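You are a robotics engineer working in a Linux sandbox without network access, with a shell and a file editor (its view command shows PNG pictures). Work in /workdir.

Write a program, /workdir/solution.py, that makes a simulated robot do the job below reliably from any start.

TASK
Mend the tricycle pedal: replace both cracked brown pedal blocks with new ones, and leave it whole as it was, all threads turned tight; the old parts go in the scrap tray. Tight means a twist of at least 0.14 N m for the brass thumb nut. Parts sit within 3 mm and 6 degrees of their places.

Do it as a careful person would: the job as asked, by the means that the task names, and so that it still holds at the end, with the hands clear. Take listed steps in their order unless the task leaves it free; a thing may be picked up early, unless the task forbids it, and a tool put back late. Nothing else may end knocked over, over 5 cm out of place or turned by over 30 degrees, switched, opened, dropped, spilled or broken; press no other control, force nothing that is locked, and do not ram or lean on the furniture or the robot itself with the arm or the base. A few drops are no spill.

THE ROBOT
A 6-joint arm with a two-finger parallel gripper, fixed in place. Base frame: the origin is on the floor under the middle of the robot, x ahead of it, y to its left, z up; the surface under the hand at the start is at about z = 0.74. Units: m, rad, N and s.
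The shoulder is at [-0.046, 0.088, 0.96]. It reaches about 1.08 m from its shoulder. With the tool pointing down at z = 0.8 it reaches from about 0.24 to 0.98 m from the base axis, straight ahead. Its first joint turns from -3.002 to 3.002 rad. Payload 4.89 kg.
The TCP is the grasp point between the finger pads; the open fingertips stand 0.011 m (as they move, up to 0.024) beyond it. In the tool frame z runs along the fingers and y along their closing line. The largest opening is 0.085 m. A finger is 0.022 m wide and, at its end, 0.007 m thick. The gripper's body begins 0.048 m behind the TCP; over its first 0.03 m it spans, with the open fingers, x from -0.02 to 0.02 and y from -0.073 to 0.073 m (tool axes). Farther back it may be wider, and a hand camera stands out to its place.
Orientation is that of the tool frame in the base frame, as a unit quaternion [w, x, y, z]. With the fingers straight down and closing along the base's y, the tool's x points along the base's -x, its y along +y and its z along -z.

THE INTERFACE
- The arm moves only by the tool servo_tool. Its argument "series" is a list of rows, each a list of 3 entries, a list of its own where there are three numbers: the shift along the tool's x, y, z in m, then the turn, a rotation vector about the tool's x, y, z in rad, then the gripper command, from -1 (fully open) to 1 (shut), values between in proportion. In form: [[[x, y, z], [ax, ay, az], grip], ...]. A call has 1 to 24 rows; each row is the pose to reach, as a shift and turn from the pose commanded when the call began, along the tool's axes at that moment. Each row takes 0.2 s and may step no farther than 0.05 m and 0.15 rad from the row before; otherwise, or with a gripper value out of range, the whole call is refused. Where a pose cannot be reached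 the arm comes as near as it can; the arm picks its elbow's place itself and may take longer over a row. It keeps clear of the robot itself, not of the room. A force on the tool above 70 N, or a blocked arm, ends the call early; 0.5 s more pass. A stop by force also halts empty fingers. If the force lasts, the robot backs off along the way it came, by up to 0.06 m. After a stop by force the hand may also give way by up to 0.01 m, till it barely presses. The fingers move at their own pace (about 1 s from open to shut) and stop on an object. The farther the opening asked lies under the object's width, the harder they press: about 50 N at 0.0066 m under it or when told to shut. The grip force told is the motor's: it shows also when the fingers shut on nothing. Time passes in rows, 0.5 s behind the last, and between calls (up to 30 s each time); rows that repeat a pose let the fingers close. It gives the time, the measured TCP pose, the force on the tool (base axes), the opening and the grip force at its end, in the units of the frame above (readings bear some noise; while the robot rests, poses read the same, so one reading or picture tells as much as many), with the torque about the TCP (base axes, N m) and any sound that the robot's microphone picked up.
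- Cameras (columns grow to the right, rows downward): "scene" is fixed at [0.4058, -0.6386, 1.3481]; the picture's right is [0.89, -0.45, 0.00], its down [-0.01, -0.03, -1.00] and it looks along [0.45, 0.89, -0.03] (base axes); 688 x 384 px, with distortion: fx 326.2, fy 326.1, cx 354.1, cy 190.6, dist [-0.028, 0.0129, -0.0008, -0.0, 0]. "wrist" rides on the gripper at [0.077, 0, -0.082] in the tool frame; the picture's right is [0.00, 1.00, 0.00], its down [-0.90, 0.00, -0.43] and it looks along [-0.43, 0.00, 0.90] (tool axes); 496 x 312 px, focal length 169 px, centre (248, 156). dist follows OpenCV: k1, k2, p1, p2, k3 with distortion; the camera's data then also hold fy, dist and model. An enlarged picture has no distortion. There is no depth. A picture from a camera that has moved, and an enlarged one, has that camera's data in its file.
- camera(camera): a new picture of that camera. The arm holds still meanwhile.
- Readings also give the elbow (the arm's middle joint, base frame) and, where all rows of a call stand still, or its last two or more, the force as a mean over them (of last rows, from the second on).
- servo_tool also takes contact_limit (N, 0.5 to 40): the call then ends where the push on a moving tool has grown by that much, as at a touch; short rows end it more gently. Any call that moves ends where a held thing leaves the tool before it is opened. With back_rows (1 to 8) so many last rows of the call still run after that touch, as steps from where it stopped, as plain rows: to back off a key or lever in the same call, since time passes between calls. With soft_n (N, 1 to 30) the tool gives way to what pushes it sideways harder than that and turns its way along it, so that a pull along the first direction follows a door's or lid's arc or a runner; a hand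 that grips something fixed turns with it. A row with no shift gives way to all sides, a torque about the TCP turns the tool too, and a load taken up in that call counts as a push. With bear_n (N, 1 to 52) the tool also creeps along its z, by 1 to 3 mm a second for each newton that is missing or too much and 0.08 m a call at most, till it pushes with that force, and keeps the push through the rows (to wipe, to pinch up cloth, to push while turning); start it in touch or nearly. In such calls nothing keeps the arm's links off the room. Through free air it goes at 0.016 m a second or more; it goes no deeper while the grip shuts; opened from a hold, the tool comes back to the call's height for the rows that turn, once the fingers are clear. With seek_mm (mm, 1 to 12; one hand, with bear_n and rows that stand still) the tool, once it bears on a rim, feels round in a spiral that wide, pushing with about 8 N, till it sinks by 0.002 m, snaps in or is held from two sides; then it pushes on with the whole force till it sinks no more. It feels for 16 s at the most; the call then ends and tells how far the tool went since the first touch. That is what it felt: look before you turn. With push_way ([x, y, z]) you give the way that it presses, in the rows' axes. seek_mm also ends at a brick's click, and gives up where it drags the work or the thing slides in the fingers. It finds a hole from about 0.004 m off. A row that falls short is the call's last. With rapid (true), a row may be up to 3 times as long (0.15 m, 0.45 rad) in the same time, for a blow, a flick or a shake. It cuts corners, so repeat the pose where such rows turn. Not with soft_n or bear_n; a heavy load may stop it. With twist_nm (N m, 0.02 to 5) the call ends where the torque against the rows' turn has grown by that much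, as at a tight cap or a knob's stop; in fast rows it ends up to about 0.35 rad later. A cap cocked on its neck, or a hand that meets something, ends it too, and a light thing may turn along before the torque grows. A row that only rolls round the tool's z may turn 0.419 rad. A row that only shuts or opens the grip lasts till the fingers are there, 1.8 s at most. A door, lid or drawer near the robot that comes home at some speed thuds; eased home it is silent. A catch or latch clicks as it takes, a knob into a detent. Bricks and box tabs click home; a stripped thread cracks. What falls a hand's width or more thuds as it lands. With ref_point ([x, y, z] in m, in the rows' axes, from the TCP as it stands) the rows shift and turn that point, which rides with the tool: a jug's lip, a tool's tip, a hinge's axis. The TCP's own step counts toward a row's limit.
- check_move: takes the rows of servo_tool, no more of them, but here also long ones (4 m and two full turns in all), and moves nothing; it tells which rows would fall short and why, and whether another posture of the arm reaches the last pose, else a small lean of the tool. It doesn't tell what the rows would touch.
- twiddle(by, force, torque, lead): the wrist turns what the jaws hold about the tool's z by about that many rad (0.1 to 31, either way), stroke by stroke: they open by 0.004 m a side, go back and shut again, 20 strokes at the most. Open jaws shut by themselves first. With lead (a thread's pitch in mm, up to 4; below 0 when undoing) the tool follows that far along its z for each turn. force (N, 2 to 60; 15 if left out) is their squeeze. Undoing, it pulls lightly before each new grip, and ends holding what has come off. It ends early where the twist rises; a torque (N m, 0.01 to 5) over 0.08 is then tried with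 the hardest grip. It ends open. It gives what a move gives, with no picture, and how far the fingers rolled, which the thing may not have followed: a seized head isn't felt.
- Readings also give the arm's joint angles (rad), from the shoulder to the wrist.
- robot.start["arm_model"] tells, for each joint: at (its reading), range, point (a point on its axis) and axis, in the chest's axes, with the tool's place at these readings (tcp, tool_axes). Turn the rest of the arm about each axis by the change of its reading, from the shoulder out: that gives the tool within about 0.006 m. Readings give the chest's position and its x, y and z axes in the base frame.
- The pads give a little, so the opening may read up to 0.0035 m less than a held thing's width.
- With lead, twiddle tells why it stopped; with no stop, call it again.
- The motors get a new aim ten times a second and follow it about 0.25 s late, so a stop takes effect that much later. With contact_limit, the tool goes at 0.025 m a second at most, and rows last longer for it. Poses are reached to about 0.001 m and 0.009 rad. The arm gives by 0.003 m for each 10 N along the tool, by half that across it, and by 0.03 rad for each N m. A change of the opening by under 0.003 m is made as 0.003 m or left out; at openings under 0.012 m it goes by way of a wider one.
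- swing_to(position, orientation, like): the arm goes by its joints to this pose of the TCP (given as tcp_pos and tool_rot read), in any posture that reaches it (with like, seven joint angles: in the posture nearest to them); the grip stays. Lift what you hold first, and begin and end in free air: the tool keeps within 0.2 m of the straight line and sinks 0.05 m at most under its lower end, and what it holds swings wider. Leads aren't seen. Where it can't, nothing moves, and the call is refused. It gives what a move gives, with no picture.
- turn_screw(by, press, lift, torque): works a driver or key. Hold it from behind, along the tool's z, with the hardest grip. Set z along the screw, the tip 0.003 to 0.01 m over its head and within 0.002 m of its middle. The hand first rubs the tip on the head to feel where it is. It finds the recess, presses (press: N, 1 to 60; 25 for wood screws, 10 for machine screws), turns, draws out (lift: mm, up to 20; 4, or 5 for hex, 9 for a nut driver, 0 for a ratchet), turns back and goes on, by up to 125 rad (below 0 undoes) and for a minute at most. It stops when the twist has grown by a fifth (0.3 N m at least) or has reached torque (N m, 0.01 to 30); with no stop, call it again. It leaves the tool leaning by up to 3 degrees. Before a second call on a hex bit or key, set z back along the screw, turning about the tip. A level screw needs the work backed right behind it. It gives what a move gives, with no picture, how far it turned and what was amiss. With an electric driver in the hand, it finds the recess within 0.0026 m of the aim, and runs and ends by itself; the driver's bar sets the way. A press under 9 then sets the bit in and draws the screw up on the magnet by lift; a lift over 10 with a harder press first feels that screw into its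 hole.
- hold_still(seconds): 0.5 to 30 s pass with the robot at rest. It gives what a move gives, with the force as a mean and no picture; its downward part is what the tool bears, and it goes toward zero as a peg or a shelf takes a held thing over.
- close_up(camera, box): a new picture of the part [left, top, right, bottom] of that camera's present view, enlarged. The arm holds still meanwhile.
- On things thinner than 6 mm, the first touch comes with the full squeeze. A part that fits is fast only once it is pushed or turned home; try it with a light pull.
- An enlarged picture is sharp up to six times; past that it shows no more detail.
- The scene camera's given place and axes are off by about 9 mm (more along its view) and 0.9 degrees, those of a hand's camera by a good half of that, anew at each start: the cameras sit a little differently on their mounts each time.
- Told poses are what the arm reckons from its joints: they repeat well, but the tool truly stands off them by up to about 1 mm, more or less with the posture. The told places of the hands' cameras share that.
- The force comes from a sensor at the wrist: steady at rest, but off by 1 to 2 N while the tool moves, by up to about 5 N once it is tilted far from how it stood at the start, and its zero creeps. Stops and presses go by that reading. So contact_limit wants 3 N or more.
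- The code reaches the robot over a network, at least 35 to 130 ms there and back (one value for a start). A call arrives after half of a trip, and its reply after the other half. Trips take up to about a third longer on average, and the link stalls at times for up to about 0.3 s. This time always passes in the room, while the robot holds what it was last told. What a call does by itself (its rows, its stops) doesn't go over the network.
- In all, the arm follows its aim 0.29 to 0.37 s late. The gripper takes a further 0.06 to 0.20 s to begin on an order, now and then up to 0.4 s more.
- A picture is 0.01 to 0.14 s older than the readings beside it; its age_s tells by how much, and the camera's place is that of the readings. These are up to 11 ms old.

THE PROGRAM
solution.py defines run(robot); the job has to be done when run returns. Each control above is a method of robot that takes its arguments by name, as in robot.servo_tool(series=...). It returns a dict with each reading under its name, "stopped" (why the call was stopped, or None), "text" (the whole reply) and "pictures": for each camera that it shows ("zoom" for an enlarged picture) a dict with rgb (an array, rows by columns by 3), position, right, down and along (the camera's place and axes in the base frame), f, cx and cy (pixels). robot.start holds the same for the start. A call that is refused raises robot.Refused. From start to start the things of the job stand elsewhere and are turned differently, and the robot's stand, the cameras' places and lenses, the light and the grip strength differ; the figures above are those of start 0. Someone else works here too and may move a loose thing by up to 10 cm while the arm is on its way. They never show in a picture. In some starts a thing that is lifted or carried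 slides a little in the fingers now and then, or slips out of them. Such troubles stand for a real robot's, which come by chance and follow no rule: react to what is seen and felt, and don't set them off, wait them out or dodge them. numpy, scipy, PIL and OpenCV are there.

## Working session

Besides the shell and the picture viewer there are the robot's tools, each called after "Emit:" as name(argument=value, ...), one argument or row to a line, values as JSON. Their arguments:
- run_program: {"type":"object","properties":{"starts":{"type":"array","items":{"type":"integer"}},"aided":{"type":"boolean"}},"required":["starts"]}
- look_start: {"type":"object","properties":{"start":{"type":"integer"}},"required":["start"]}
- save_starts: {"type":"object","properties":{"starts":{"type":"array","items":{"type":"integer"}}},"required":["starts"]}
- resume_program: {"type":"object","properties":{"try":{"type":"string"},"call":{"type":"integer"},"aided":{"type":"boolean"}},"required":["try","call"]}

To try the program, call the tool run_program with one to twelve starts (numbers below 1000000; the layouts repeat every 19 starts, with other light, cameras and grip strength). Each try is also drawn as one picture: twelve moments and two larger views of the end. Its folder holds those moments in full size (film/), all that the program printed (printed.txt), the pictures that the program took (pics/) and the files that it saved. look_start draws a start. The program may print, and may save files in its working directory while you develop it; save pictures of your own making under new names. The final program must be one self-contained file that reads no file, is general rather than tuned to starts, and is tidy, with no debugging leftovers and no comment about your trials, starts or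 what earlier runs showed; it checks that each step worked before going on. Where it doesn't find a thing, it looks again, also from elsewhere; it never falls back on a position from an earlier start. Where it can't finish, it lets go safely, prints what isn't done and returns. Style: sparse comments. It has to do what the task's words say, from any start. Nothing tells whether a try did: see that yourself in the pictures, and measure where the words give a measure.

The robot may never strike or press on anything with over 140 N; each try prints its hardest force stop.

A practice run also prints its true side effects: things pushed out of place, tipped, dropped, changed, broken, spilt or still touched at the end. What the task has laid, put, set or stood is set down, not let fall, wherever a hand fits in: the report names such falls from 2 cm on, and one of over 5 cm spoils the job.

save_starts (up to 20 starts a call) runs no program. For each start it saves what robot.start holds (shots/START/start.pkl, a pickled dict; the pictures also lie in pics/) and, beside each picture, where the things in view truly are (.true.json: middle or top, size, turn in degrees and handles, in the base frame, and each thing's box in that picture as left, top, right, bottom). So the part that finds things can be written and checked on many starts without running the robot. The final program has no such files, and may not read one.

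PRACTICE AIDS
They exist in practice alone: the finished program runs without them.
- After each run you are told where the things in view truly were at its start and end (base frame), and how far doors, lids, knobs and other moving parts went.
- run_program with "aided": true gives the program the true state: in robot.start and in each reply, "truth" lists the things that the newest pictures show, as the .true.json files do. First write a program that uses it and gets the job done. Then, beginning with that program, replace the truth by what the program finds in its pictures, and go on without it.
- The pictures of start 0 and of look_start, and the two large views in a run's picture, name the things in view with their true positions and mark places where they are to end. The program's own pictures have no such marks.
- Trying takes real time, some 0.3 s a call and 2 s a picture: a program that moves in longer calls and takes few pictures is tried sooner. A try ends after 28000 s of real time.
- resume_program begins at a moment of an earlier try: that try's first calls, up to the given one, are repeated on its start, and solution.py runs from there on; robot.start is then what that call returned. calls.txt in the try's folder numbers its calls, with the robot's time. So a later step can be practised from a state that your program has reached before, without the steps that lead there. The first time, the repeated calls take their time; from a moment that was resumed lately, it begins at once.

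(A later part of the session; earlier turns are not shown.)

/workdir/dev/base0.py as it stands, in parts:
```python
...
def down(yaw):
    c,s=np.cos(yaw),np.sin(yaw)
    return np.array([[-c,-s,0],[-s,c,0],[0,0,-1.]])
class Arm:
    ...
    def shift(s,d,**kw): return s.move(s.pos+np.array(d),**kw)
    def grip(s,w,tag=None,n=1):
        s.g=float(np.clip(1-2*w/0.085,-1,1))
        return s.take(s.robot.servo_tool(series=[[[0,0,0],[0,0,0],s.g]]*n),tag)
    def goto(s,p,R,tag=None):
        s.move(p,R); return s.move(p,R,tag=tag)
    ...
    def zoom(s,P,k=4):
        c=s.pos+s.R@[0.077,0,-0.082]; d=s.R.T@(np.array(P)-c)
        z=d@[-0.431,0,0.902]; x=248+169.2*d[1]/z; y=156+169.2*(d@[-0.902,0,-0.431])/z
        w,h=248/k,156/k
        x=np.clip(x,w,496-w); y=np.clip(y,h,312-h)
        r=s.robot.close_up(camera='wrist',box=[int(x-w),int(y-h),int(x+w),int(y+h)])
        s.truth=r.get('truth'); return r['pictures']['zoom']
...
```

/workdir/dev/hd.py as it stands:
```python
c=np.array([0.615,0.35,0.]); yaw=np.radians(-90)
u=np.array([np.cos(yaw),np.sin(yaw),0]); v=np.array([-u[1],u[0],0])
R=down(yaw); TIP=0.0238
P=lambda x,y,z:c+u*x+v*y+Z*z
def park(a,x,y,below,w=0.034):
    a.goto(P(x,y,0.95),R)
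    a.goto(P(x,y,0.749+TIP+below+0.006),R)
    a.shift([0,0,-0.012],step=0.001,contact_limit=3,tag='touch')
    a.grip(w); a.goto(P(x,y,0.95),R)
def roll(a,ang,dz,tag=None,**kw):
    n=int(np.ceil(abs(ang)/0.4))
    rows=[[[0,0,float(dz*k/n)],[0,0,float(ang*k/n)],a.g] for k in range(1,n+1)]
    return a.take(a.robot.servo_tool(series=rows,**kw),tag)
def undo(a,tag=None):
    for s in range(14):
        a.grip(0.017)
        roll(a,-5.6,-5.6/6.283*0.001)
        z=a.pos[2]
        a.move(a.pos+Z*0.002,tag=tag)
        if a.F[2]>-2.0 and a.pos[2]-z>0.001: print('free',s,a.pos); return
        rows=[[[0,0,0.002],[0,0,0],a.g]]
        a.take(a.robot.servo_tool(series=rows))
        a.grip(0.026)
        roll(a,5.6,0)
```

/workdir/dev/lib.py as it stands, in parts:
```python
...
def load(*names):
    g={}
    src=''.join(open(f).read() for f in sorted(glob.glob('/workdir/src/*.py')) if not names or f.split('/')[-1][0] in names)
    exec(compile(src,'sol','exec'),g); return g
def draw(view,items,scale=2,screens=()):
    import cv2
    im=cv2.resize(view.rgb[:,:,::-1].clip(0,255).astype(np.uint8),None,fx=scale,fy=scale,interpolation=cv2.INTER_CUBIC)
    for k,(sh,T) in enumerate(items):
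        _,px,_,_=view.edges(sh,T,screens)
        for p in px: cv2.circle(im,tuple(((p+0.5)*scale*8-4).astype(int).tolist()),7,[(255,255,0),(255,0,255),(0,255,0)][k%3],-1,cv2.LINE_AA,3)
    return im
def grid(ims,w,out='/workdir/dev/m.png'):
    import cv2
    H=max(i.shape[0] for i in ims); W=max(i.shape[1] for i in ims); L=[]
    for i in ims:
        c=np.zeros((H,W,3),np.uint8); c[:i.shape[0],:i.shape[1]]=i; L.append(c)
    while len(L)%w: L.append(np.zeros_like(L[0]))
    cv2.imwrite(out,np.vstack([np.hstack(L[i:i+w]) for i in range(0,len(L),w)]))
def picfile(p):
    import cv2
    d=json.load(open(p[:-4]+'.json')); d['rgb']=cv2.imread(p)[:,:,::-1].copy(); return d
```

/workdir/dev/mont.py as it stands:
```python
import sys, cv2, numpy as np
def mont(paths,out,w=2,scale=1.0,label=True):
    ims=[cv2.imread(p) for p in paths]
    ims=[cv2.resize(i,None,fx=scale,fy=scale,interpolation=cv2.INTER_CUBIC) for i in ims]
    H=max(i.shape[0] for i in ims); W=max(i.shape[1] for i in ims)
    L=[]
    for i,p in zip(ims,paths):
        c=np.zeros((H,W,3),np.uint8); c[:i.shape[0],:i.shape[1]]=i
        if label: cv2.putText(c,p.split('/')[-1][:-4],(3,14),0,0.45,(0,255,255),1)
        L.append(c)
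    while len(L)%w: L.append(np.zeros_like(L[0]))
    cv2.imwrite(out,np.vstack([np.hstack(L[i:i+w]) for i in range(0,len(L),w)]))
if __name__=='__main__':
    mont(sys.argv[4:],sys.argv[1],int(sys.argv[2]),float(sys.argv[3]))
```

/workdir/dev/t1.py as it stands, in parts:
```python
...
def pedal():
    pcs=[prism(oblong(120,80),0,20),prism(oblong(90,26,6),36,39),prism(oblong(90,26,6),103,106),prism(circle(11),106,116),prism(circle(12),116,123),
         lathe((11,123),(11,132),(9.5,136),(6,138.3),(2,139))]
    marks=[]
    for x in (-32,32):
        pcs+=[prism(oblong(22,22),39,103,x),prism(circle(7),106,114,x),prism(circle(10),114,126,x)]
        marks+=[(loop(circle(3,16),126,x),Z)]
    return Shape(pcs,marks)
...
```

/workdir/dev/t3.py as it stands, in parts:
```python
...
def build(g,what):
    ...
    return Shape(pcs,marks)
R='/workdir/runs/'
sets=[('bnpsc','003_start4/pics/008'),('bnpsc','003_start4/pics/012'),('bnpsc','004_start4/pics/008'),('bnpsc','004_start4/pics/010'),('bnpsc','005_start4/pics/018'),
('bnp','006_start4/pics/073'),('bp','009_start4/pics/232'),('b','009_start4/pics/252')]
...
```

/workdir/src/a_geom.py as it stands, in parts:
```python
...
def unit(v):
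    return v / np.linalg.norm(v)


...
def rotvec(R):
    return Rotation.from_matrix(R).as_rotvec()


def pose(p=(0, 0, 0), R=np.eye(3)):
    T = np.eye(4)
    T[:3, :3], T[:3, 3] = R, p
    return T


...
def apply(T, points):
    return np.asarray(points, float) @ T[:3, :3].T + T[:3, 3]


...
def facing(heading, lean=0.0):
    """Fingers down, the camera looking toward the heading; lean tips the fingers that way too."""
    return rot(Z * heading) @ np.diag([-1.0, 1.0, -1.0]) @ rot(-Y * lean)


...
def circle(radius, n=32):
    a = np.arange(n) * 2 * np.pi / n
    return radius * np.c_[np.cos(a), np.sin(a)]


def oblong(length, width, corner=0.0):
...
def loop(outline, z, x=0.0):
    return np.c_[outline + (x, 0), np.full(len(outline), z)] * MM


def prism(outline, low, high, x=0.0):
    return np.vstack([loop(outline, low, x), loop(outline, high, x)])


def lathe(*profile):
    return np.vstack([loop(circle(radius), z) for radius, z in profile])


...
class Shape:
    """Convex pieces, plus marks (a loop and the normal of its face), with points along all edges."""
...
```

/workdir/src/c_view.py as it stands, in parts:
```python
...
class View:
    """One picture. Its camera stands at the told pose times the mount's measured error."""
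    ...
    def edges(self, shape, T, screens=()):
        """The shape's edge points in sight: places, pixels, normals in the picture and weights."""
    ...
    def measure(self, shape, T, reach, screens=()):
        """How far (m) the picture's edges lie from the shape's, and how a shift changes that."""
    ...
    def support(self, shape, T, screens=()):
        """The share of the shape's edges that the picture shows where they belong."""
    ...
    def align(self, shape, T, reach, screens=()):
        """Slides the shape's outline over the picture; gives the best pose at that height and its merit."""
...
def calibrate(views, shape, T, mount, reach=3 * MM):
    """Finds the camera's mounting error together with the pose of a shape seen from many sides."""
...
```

View /workdir/dev/m.png

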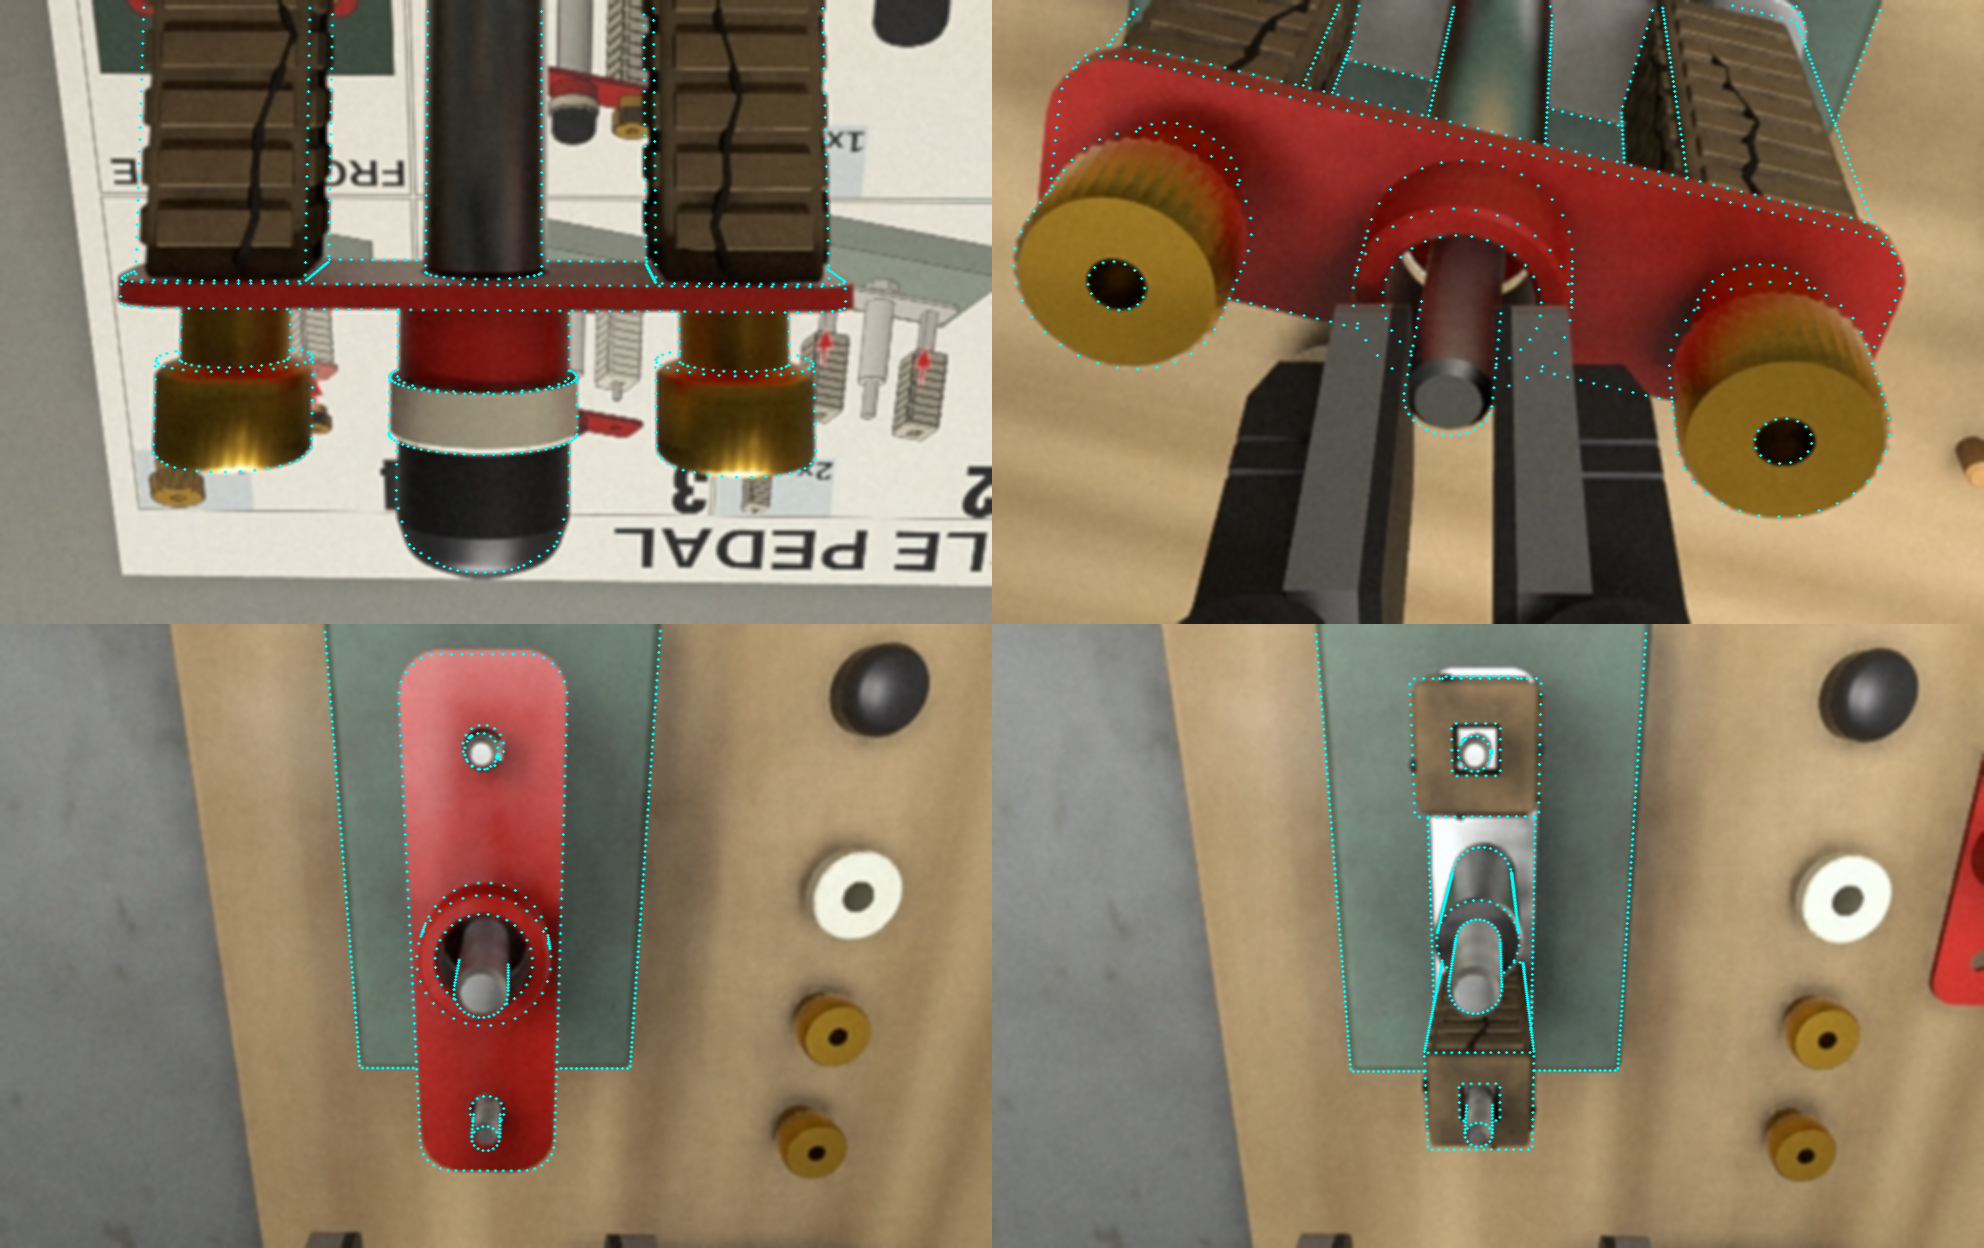

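```bash
cd /workdir; cat > dev/e10.py <<'E'
def run(robot):
    a=Arm(robot); a.g=1-2*0.018/0.085
    def tray(x):
        a.goto(P(x,0.075,0.96),R); a.goto(P(x,0.075,0.753+0.047+TIP+0.006),R)
        a.shift([0,0,-0.012],step=0.001,contact_limit=3); a.grip(0.036); a.goto(P(x,0.075,0.95),R)
    tray(0.23)
    R0=down(0.)
    a.goto(P(0.016,-0.1,0.98),R0); a.grip(0.085)
    Rt=R0@Rot.from_rotvec([0,-1.0,0]).as_matrix()
    a.goto(P(0.016,-0.1,0.98),Rt); a.goto(P(0.016,-0.03,0.885),Rt)
    a.zoom(P(0.016,0,0.863),5)
    a.zoom(P(0.016,0,0.79),4)
    a.goto(P(0.016,-0.1,0.98),Rt); a.goto(P(0.03,0.11,0.98),R0); a.goto(P(0.03,0.11,0.83),R0@Rot.from_rotvec([0,0.0,0]).as_matrix()) if False else None
    Rs=down(np.pi/2)@Rot.from_rotvec([0,-0.8,0]).as_matrix()
    a.goto([0.66,0.52,0.98],R0)
    a.goto([0.62,0.53,0.9],R0@Rot.from_rotvec([0,-0.9,0]).as_matrix())
    a.goto([0.64,0.56,0.83],R0@Rot.from_rotvec([0,-0.9,0]).as_matrix())
    a.zoom([0.69,0.582,0.79],3.5)
    a.goto([0.62,0.53,0.9],R0); a.goto([0.74,0.582,0.86],R0)
    a.zoom([0.69,0.582,0.81],6)
    a.goto([0.74,0.582,0.95],R0); a.goto([0.72,0.25,0.95],R0)
    Rs=down(np.pi/2-0.6)@Rot.from_rotvec([0,-0.75,0]).as_matrix()
    a.goto([0.72,0.28,0.9],Rs); a.goto([0.73,0.31,0.84],Rs)
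    a.zoom([0.715,0.32,0.757],4)
    a.goto([0.72,0.28,0.9],Rs); a.goto([0.78,0.34,0.9],R0); a.goto([0.79,0.34,0.81],R0)
    a.zoom([0.735,0.34,0.757],3)
E
cat dev/base0.py dev/hd.py dev/e10.py > solution.py
```

```text
(no output)
```

Emit:
resume_program(
  try="runs/009_start4",
  call=217,
)

```text
start 4: the program ran to its end; ended at 391 s after 49 calls; force stops 0; side effects: none; picture: runs/015_start4/film.png
truly, at the start (base frame, m): new white pedal block middle [0.69, 0.582, 0.781], turned 125.0 degrees; new white pedal block middle [0.639, 0.477, 0.781], turned -11.0 degrees; red end plate middle [0.615, 0.35, 0.858], turned -90.0 degrees; nylon spindle bush middle [0.615, 0.35, 0.863], turned -90.0 degrees; brass thumb nut middle [0.615, 0.382, 0.865], turned -90.0 degrees; brass thumb nut middle [0.615, 0.318, 0.865], turned -90.0 degrees; black dust cap middle [0.615, 0.35, 0.88], turned -90.0 degrees; cracked brown pedal block middle [0.615, 0.382, 0.82], turned -90.0 degrees; cracked brown pedal block middle [0.615, 0.318, 0.82], turned -90.0 degrees; scrap tray top [0.69, 0.145, 0.753], turned -90.0 degrees; pedal stand middle [0.615, 0.35, 0.815], turned -90.0 degrees; scrap tray middle [0.69, 0.145, 0.763], turned -90.0 degrees; pedal board middle [0.68, 0.35, 0.749], turned -90.0 degrees
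truly, at the end (base frame, m): new white pedal block middle [0.69, 0.582, 0.781], turned 125.0 degrees; new white pedal block middle [0.639, 0.477, 0.781], turned -11.0 degrees; red end plate middle [0.765, 0.35, 0.755], turned -90.0 degrees; nylon spindle bush middle [0.715, 0.339, 0.757], turned -90.0 degrees; brass thumb nut middle [0.715, 0.299, 0.759], turned 76.0 degrees; brass thumb nut middle [0.715, 0.26, 0.759], turned 78.0 degrees; black dust cap middle [0.715, 0.39, 0.757], turned -90.0 degrees; cracked brown pedal block middle [0.615, 0.382, 0.82], turned -90.0 degrees; cracked brown pedal block middle [0.649, 0.229, 0.781], turned -89.0 degrees; scrap tray top [0.69, 0.145, 0.753], turned -90.0 degrees; pedal board middle [0.68, 0.35, 0.749], turned -90.0 degrees; pedal leaflet middle [0.948, 0.423, 0.873], turned -89.0 degrees; pedal stand middle [0.615, 0.35, 0.815], turned -90.0 degrees; scrap tray middle [0.69, 0.145, 0.763], turned -90.0 degrees
```

```bash
cd /workdir; ls runs/015_start4/pics/*png; python3 dev/mont.py dev/m.png 2 1.7 $(ls runs/015_start4/pics/*.png | tail -6); sed -n '215,226p' runs/015_start4/calls.txt
```

```text
runs/015_start4/pics/281_zoom.png
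runs/015_start4/pics/282_zoom.png
runs/015_start4/pics/294_zoom.png
runs/015_start4/pics/299_zoom.png
runs/015_start4/pics/309_zoom.png
runs/015_start4/pics/316_zoom.png
215 323.4 s servo_tool
216 325.5 s servo_tool
217 324.7 s servo_tool
218 326.5 s servo_tool
219 327.6 s servo_tool
220 329.4 s servo_tool
221 330.3 s servo_tool
222 333.6 s servo_tool
223 334.9 s servo_tool
224 336.7 s servo_tool
225 337.6 s servo_tool
226 341.1 s servo_tool
```

View /workdir/dev/m.png

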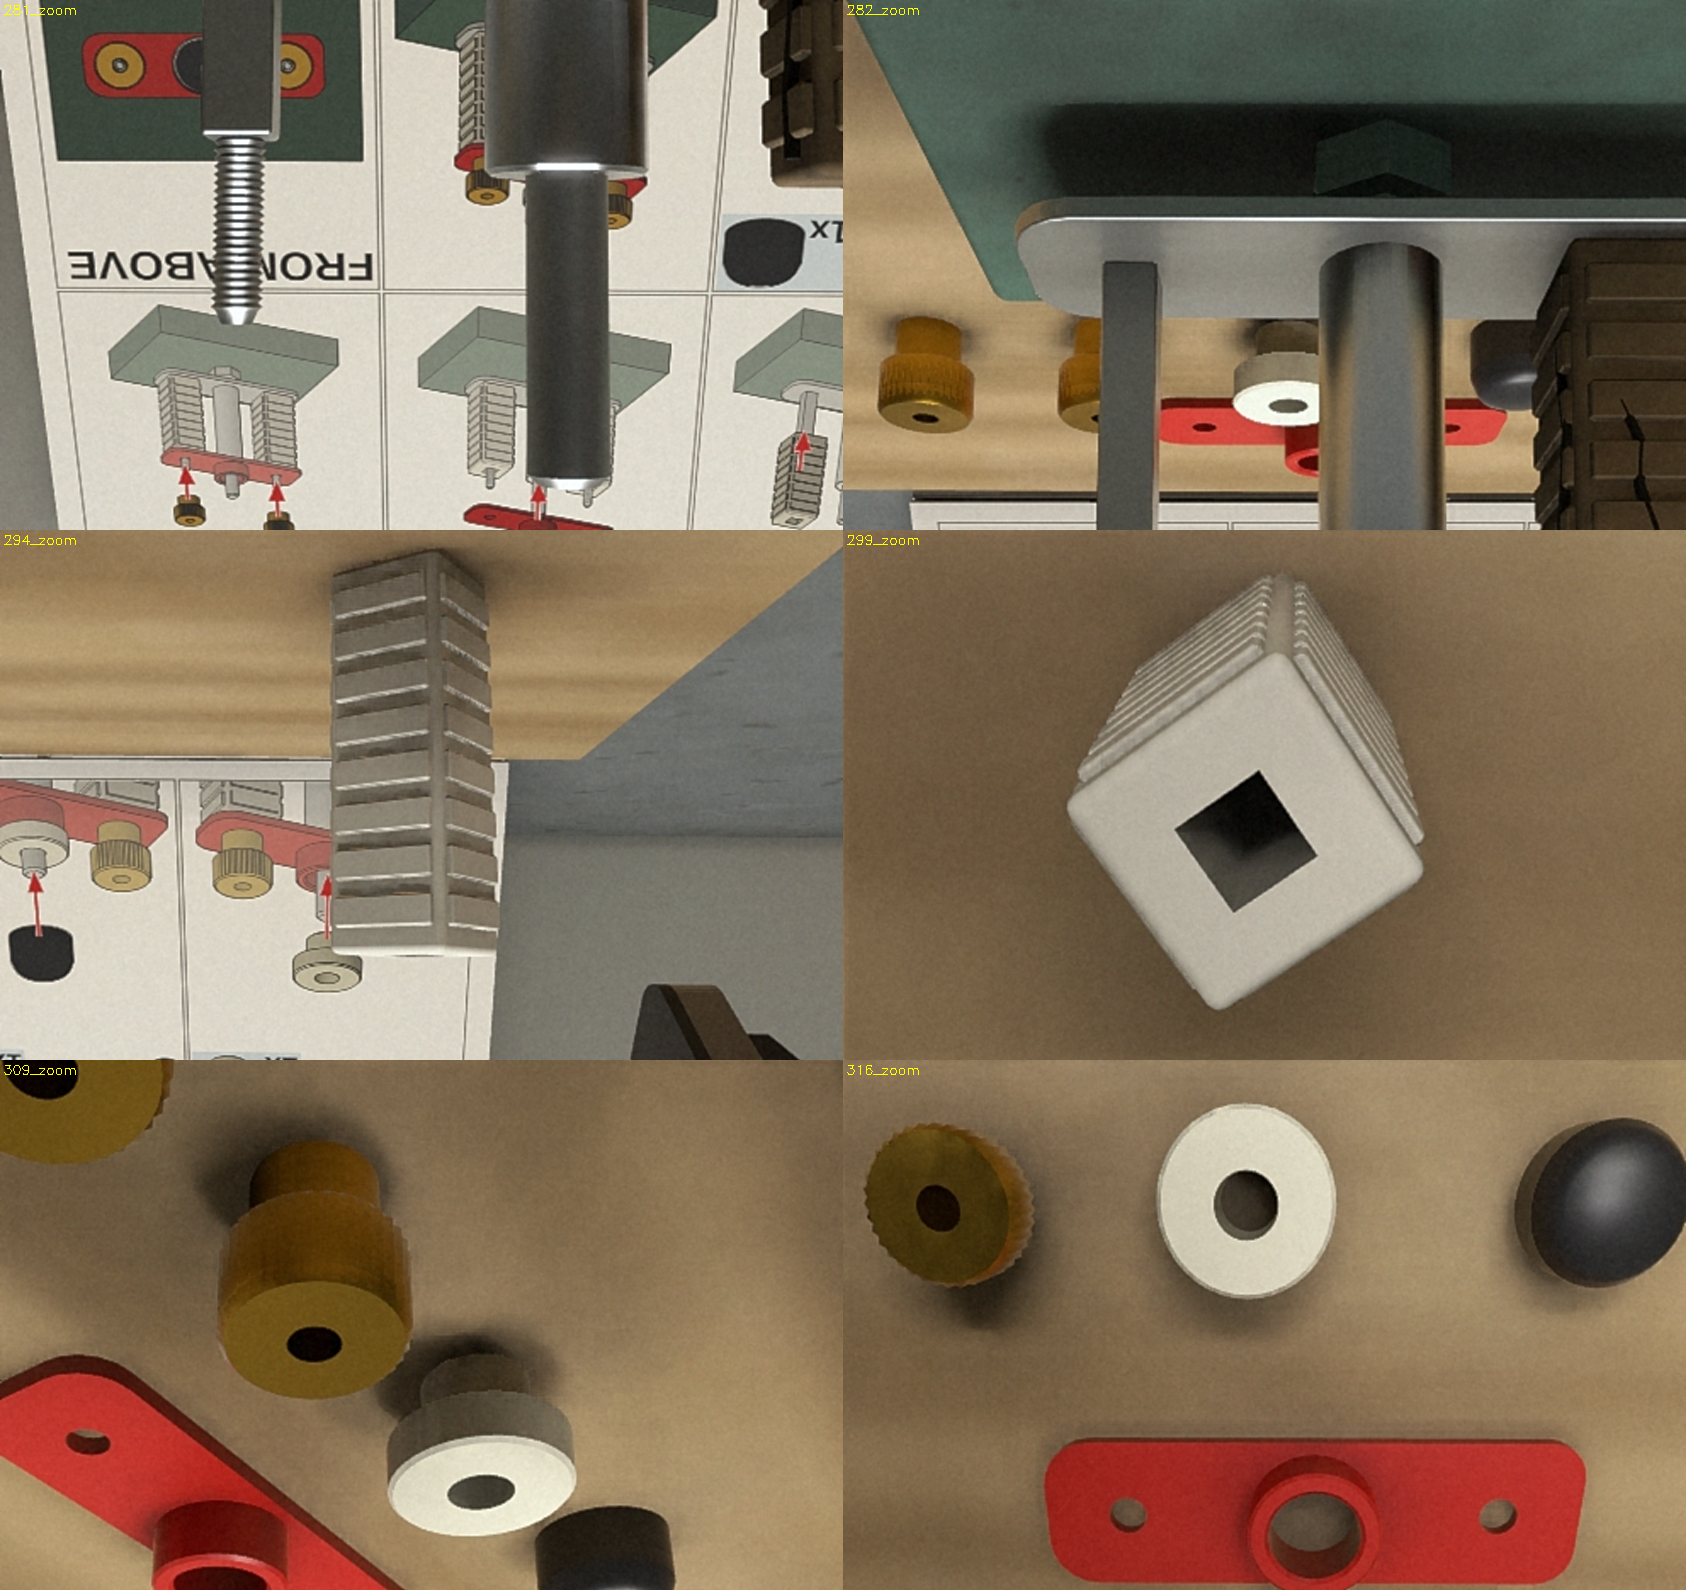

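```bash
cd /workdir; ls runs/015_start4/film; sed -n '212,226p' runs/010_start4/calls.txt | tr '\n' ';'; python3 - <<'E'
import cv2,glob,numpy as np
fs=sorted(glob.glob('runs/015_start4/film/*.png'))
ims=[]
for f in fs[:8]:
    i=cv2.imread(f); h,w=i.shape[:2]; i=i[int(h*.15):int(h*.6),int(w*.35):int(w*.68)]; i=cv2.resize(i,(400,300),interpolation=cv2.INTER_CUBIC); cv2.putText(i,f.split('/')[-1],(3,14),0,.5,(0,255,255)); ims.append(i)
cv2.imwrite('dev/m.png',np.vstack([np.hstack(ims[:4]),np.hstack(ims[4:])]))
E
```

```text
00_321s.png
01_321s.png
02_341s.png
03_341s.png
04_341s.png
05_361s.png
06_361s.png
07_380s.png
08_380s.png
09_380s.png
10_391s.png
11_391s.png
212 315.9 s servo_tool;213 316.8 s servo_tool;214 318.3 s servo_tool;215 319.3 s servo_tool;216 321.4 s servo_tool;217 324.7 s servo_tool;218 327.0 s servo_tool;219 327.9 s servo_tool;220 329.6 s servo_tool;221 330.6 s servo_tool;222 332.6 s servo_tool;223 333.9 s servo_tool;224 335.6 s servo_tool;225 336.5 s servo_tool;226 339.3 s servo_tool;
```

View /workdir/dev/m.png

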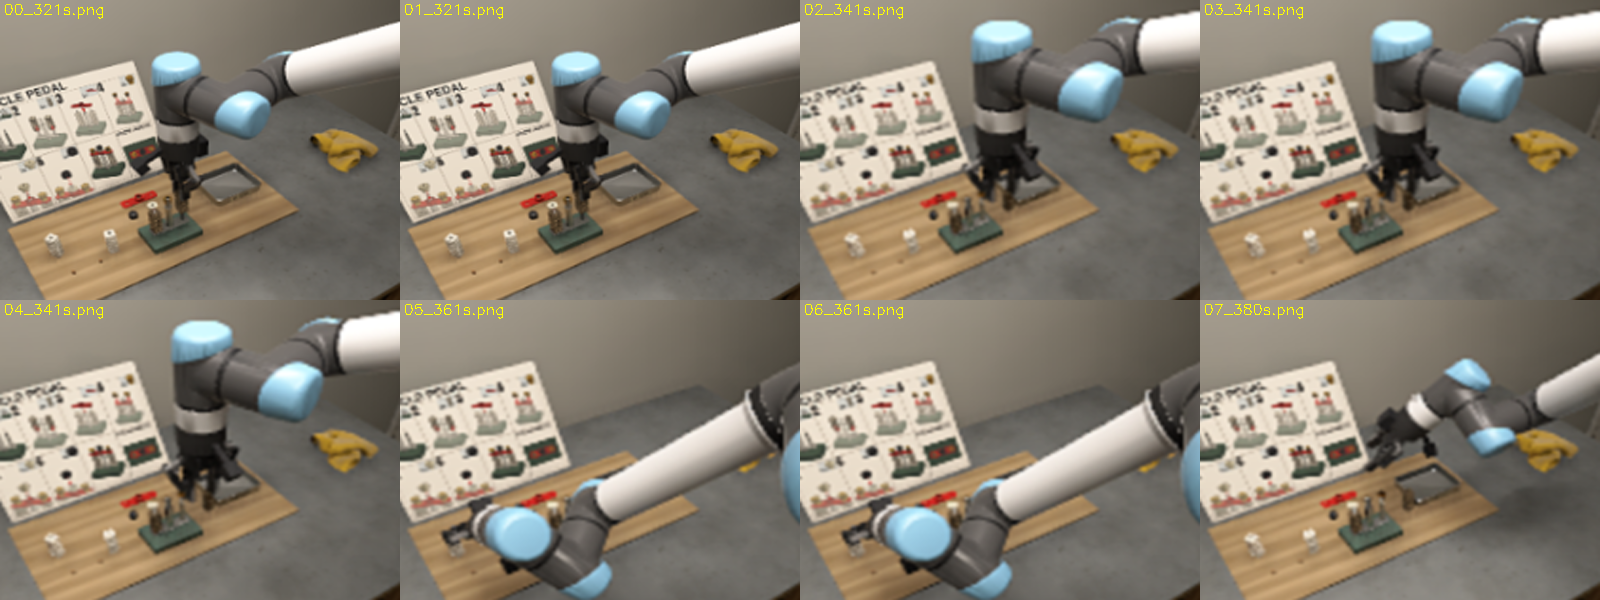

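```bash
cd /workdir/dev; cat > t4.py <<'E'
from lib import *
globals().update(load('a','c'))
M,_=pickle.load(open('m4.pkl','rb'))
R='/workdir/runs/'
def V(p): return View(picfile(R+p+'_zoom.png'),M)
def score(views,S,Ts):
    tot=0
    for v,T in zip(views,Ts):
        p,m,s,w=v.measure(S,T,0.0007)
        tot+=(w*(1/(1+(m/0.00025)**2))).sum()/max(v.edges(S,T)[3].sum(),1)
    return tot/len(views)
def tune(name,build,g,views,T0,steps=(0.5,0.25,0.1),free=LEVEL):
    S=build(g); Ts=[fit([v],S,v.align(S,T0,0.005)[0],FLAT,0.002) for v in views]
    for st in steps:
        Ts=[fit([v],build(g),T,free,0.001) for v,T in zip(views,Ts)]
        for k in g:
            best=score(views,build(g),Ts)
            for sgn in (1,-1):
                while True:
                    h=dict(g); h[k]=round(g[k]+sgn*st,2)
                    try: sc=score(views,build(h),Ts)
                    except Exception: break
                    if sc>best+1e-4: best=sc; g=h
                    else: break
    print(name,g,round(best,2),[((T-T0)[:3,3]*1000).round(1).tolist() for T in Ts])
    return [draw(v,[(build(g),T)],1.3) for v,T in zip(views,Ts)]
ims=[]
def stand(g):
    pcs=[prism(oblong(120,80),0,g['bh']),prism(oblong(90,26,g['pc']),36,39),prism(circle(g['tube']),39,g['tubez']),
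         lathe((g['sp'],g['tubez']),(g['sp'],132-g['spc']),(g['sp']-g['spc'],132))]
    for x in (32,):
        pcs+=[prism(oblong(g['sq'],g['sq']),39,g['sqz'],x),lathe((g['rod'],g['sqz']),(g['rod'],g['rodz']-g['rc']),(g['rod']-g['rc'],g['rodz']))+[x*MM,0,0]]
    return Shape(pcs)
T0=pose([0.615,0.35,0.749],rot(-Z*np.pi/2))
ims+=tune('stand',stand,dict(bh=20,pc=6,tube=7.5,tubez=103,sp=4,spc=1,sq=6.5,sqz=100,rod=2.3,rodz=117,rc=1),[V('015_start4/pics/281'),V('015_start4/pics/282')],T0)
nut=lambda g:Shape([prism(circle(g['neck']),0,g['nz']),lathe((g['neck'],g['nz']),(g['r'],g['hz']),(g['r'],20))],[(loop(circle(g['hole'],16),20),Z)])
ims+=tune('nut',nut,dict(neck=7,nz=8,hz=10,r=10,hole=2.7),[V('015_start4/pics/309'),V('015_start4/pics/316')],pose([.715,.299,.749]))[:1]
bush=lambda g:Shape([prism(circle(g['sh']),0,10),lathe((g['r'],10),(g['r'],17-g['c']),(g['r']-g['c'],17))],[(loop(circle(g['hole'],16),17),Z)])
ims+=tune('bush',bush,dict(sh=7.5,r=12,c=0.5,hole=4.3),[V('015_start4/pics/309'),V('015_start4/pics/316')],pose([.715,.339,.749]))[:1]
plate=lambda g:Shape([prism(oblong(90,26,g['pc']),0,3),prism(circle(g['col']),3,13)],[(loop(circle(g['ch']),13),Z)]+[(loop(circle(g['h'],16),3,x),Z) for x in(-32,32)])
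ims+=tune('plate',plate,dict(pc=6,col=11,ch=8,h=3),[V('015_start4/pics/316')],pose([.765,.35,.749],rot(-Z*np.pi/2)))
blk=lambda g:Shape([prism(oblong(g['w'],g['w'],1.5),0,64)],[(loop(oblong(g['h'],g['h']),64),Z)])
ims+=tune('block',blk,dict(w=21,h=8),[V('015_start4/pics/299'),V('015_start4/pics/294')],pose([.69,.582,.749],rot(Z*np.radians(125))),free=FLAT)
cap=lambda g:Shape([lathe((11,0),(11,g['z0']),(g['r1'],12),(g['r2'],14),(g['r3'],15.3),(2,16))])
ims+=tune('cap',cap,dict(z0=8,r1=10.3,r2=8.5,r3=5.5),[V('004_start4/pics/008'),V('005_start4/pics/018')],pose([.615,.35,.872]))[:1]
grid(ims,3)
E
time python3 t4.py
```

```text
stand {'bh': 21.1, 'pc': 7.75, 'tube': 7.75, 'tubez': 102.9, 'sp': 3.9, 'spc': 1.5, 'sq': 6.4, 'sqz': 101.0, 'rod': 2.3, 'rodz': 116.5, 'rc': 1} 0.66 [[-2.1, -0.4, -0.5], [-1.1, 0.0, -0.3]]
nut {'neck': 7, 'nz': 8.5, 'hz': 9.9, 'r': 10, 'hole': 2.7} 0.52 [[0.1, 0.4, -0.9], [-0.2, -0.7, -2.7]]
bush {'sh': 6.5, 'r': 12, 'c': 0.5, 'hole': 4.3} 0.79 [[-0.8, -0.4, 0.3], [-0.6, 0.3, 0.7]]
plate {'pc': 5.35, 'col': 11, 'ch': 8, 'h': 3.25} 0.68 [[-0.6, -0.1, 0.0]]
block {'w': 21.1, 'h': 9.25} 0.56 [[-1.4, -0.0, 0.0], [-21.9, -2.2, 0.0]]
cap {'z0': 9.35, 'r1': 10.3, 'r2': 8.0, 'r3': 5.5} 0.36 [[-1257.7, 16.7, -299.8], [-0.7, 0.6, 1.3]]
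real	0m13.493s
user	0m13.333s
sys	0m0.164s
```

View /workdir/dev/m.png

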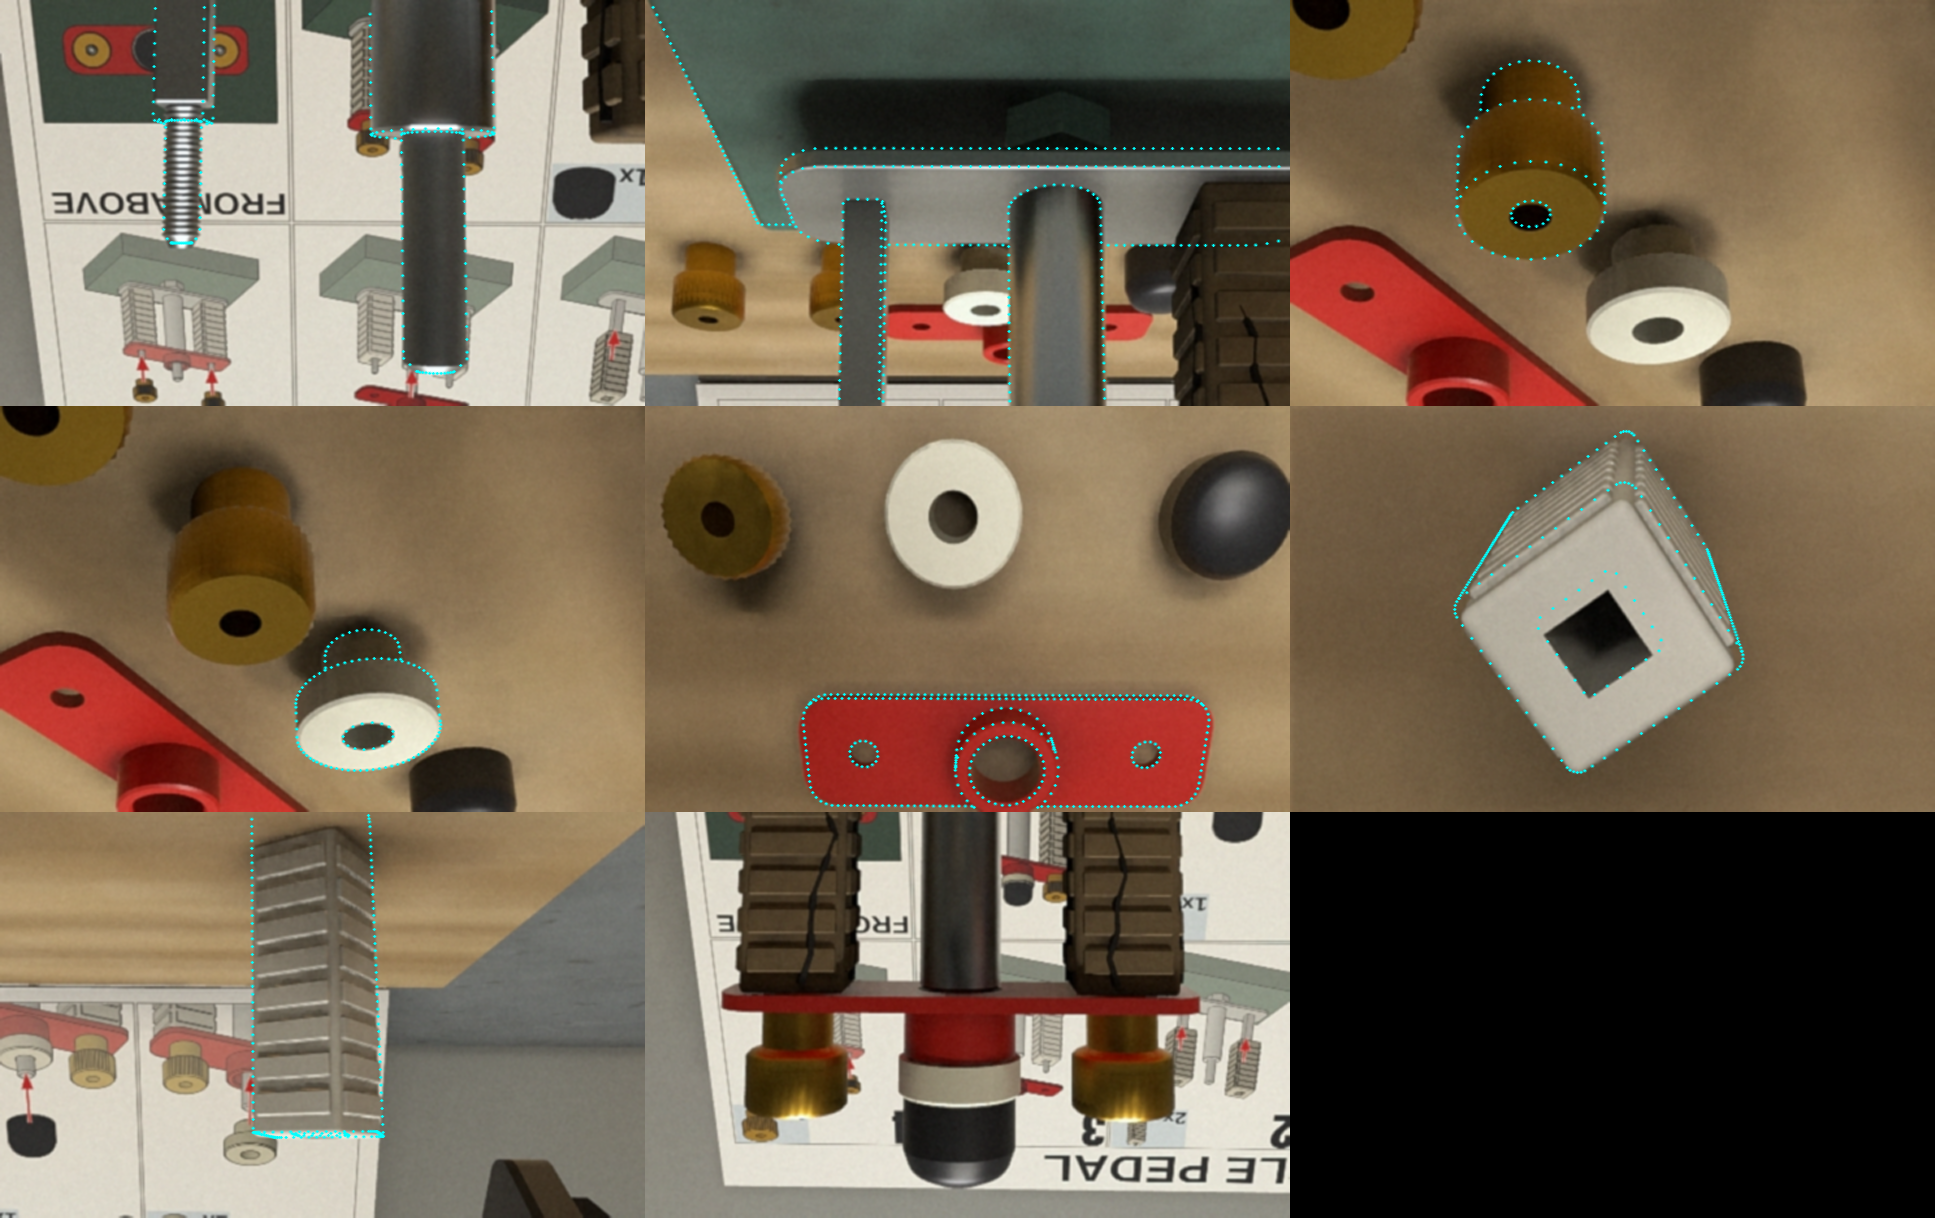

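```bash
cd /workdir; cat > src/b_parts.py <<'E'


# ---------------------------------------------------------------- the parts (mm, z up from each one's foot)

class Kind:
    """A kind of part: its shape and colour, how it is gripped and how it sits on the pedal."""

    def __init__(self, name, colour, shape, width, hold, waist, seat, post, period, rests):
        self.name, self.colour, self.shape = name, colour, shape
        self.width = width * MM  # across the fingers
        self.hold = hold * MM  # where the fingertips end in a grip from above
        self.waist = waist * MM  # where a grip from any other side takes it
        self.seat = seat * MM  # its foot over the stand's, once in place
        self.post = post * MM  # the tip of the post that it goes over
        self.period = period  # of its turn about z; 0 if round
        self.rests = rests  # the tilts (rad) at which it may come to rest
        self.height = shape.corners[:, 2].max()


def bore(outline, z, up=1, x=0.0):
    return loop(outline, z, x), Z * up


ROD = 32
RIBS = np.vstack([oblong(22, 16), oblong(16, 22)])
BLOCK_SHAPE = Shape([np.vstack([prism(oblong(20, 20, 1), 0, 64), prism(RIBS, 2, 62)])],
                    [bore(oblong(8, 8), 64), bore(oblong(8, 8), 0, -1)])
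PLATE_SHAPE = Shape([prism(oblong(90, 26, 6), 0, 3), prism(circle(11), 3, 13)],
                    [bore(circle(8), 13), bore(circle(8), 0, -1)]
                    + [bore(circle(3.2, 16), z, up, x) for x in (-ROD, ROD) for z, up in ((3, 1), (0, -1))])
NUT_SHAPE = Shape([prism(circle(7), 0, 8.5), lathe((7, 8.5), (10, 10), (10, 20))],
                  [bore(circle(2.7, 16), 20), bore(circle(2.7, 16), 0, -1)])
BUSH_SHAPE = Shape([prism(circle(7), 0, 10), prism(circle(12), 10, 17)],
                   [bore(circle(4.3, 16), 17), bore(circle(4.3, 16), 0, -1)])
CAP_SHAPE = Shape([lathe((11, 0), (11, 9), (10.3, 12), (8, 14.2), (5.5, 15.3), (2, 16))],
                  [bore(circle(4.2, 16), 0, -1)])

LYING = np.pi / 2
NEW = Kind("new block", "white", BLOCK_SHAPE, 22, 44, 32, 39, 116.5, np.pi / 2, (0, LYING))
OLD = Kind("old block", "brown", BLOCK_SHAPE, 22, 44, 32, 39, 116.5, np.pi / 2, (0, LYING))
PLATE = Kind("end plate", "red", PLATE_SHAPE, 22, 4.2, 3, 103, 132, np.pi, (0, np.pi, LYING))
NUT = Kind("thumb nut", "brass", NUT_SHAPE, 20, 11.5, 15, 106, 116.5, 0, (0, np.pi, LYING, 1.3))
BUSH = Kind("spindle bush", "white", BUSH_SHAPE, 24, 10.7, 13.5, 106, 132, 0, (0, np.pi, LYING, 1.1))
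CAP = Kind("dust cap", "black", CAP_SHAPE, 22, 3, 5.5, 123, 132, 0, (0, np.pi, LYING))
PITCH = 0.8 * MM

STAND = Shape([prism(oblong(120, 80), 0, 20), prism(oblong(90, 26, 7), 36, 39), prism(circle(7.6), 20, 103),
               lathe((4, 103), (4, 131), (3, 132))]
              + [prism(oblong(6.4, 6.4), 39, 99, x) for x in (-ROD, ROD)]
              + [prism(circle(2.3, 16), 99, 116.5, x) for x in (-ROD, ROD)])
TRAY = Shape([prism(oblong(130, 110, 12), 0, 28)], spacing=3 * MM)
TRAY_WALLS = Shape([box((-65, 65), (-55, 55), (0, 4))]
                   + [box((-65, 65), (s * 51, s * 55), (0, 28)) for s in (-1, 1)]
                   + [box((s * 61, s * 65), (-55, 55), (0, 28)) for s in (-1, 1)], spacing=3 * MM)
BOARD = Shape([prism(oblong(600, 300), -9, 0)], spacing=6 * MM)
E
cd dev; cat > t5.py <<'E'
from lib import *
globals().update(load('a','b','c'))
items=[(STAND,pose())]+[(k.shape,pose((x*MM,0,k.seat))) for k,x in [(OLD,-32),(OLD,32),(PLATE,0),(NUT,-32),(NUT,32),(BUSH,0),(CAP,0)]]
S=Shape([apply(T,p) for s,T in items for p in s.pieces],[bore(circle(2.7,16),126,1,x) for x in(-32,32)])
al=unit(np.array([-0.4303,0,0.9027])); XN=pose([0.0768,0,-0.082],np.c_[Y,np.cross(al,Y),al])
import __main__
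for s in (3,7,14):
    d=pickle.load(open(f'/workdir/runs/014_start{s}/log.pkl','rb'))
    c=d['c'];yaw=d['yaw'];u=np.array([np.cos(yaw),np.sin(yaw),0]);v=np.cross(Z,u);head=yaw+np.pi/2
    P=lambda x,y,z:c+u*x+v*y+Z*z
    cmd=[]
    for dy,off,z,k in [(0,0.03,0.93,2.5),(1.57,0.03,0.93,2.5),(2.6,0.0,0.925,2.5),(-1.57,0.06,0.94,2.5),(-0.7,0.0,0.925,2.5)]:
        R=facing(head+dy); cmd.append(pose(P(0,0,z)-R[:,0]*off,R))
    T0=pose(d['c']+Z*0.749,rot(Z*d['yaw']))
    for mode in ('told','tcp','cmd'):
        V=[View(l['pic']) for l in d['log'][3:8]]
        for vv,l,C in zip(V,d['log'][3:8],cmd):
            if mode=='tcp': vv.told=pose(l['pos'],l['R'])@XN
            if mode=='cmd': vv.told=C@XN
            vv.eye=vv.told
        A=[];b=[]
        for vv in V:
            T=fit([vv],S,vv.align(S,T0,0.02)[0],LEVEL,0.004,rounds=10)
            A.append(np.c_[np.eye(3),-vv.eye[:3,:3]]); b.append(T[:3,3])
        A.append(np.r_[Z,0,0,0][None]); b.append([0.749])
        x=np.linalg.lstsq(np.vstack(A),np.concatenate(b),rcond=None)[0]
        T,M=calibrate(V,S,pose(x[:3],T0[:3,:3]),pose(x[3:]))
        res=np.array([(fit([vv],S,T,FLAT,0.001)-T)[:2,3]*1000 for vv in V])
        print(s,mode,'T',((T-T0)[:3,3]*1000).round(2),'M',(M[:3,3]*1000).round(1),np.degrees(rotvec(M[:3,:3])).round(2),np.mean([vv.support(S,T) for vv in V]).round(3),'rms',np.sqrt((res**2).mean()).round(3))
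E
python3 t5.py
```

```text
3 told T [  0.47   0.22 -14.86] M [ 3.6 -8.8 12.8] [ 0.62 -0.57  0.02] 0.701 rms 0.029
3 tcp T [-0.04  0.33  2.37] M [ 3.2 -1.3 -2.4] [ 0.65 -0.41 -0.12] 0.717 rms 0.116
3 cmd T [-0.09  0.29  0.28] M [ 3.8 -2.3 -1. ] [ 0.72 -0.68  0.23] 0.668 rms 0.393
7 told T [0.34 0.16 8.84] M [-6.9  7.   1.3] [ 0.56 -0.38  0.17] 0.73 rms 0.088
7 tcp T [ 0.39 -0.26 -0.94] M [-6.8  2.4  9.7] [ 0.43 -0.39  0.08] 0.731 rms 0.047
7 cmd T [ 0.28 -0.1   0.27] M [-6.7  4.   9.4] [ 0.83 -0.35  0.27] 0.74 rms 0.208
14 told T [  0.3   -0.01 -34.48] M [  5.1 -13.4  31.7] [0.3  0.1  0.22] 0.713 rms 0.105
14 tcp T [0.6  0.35 4.22] M [ 4.6  3.4 -2.5] [ 0.38  0.26 -0.2 ] 0.719 rms 0.108
14 cmd T [0.91 0.52 0.48] M [4.4 3.3 2. ] [0.91 0.16 0.22] 0.714 rms 0.225
```

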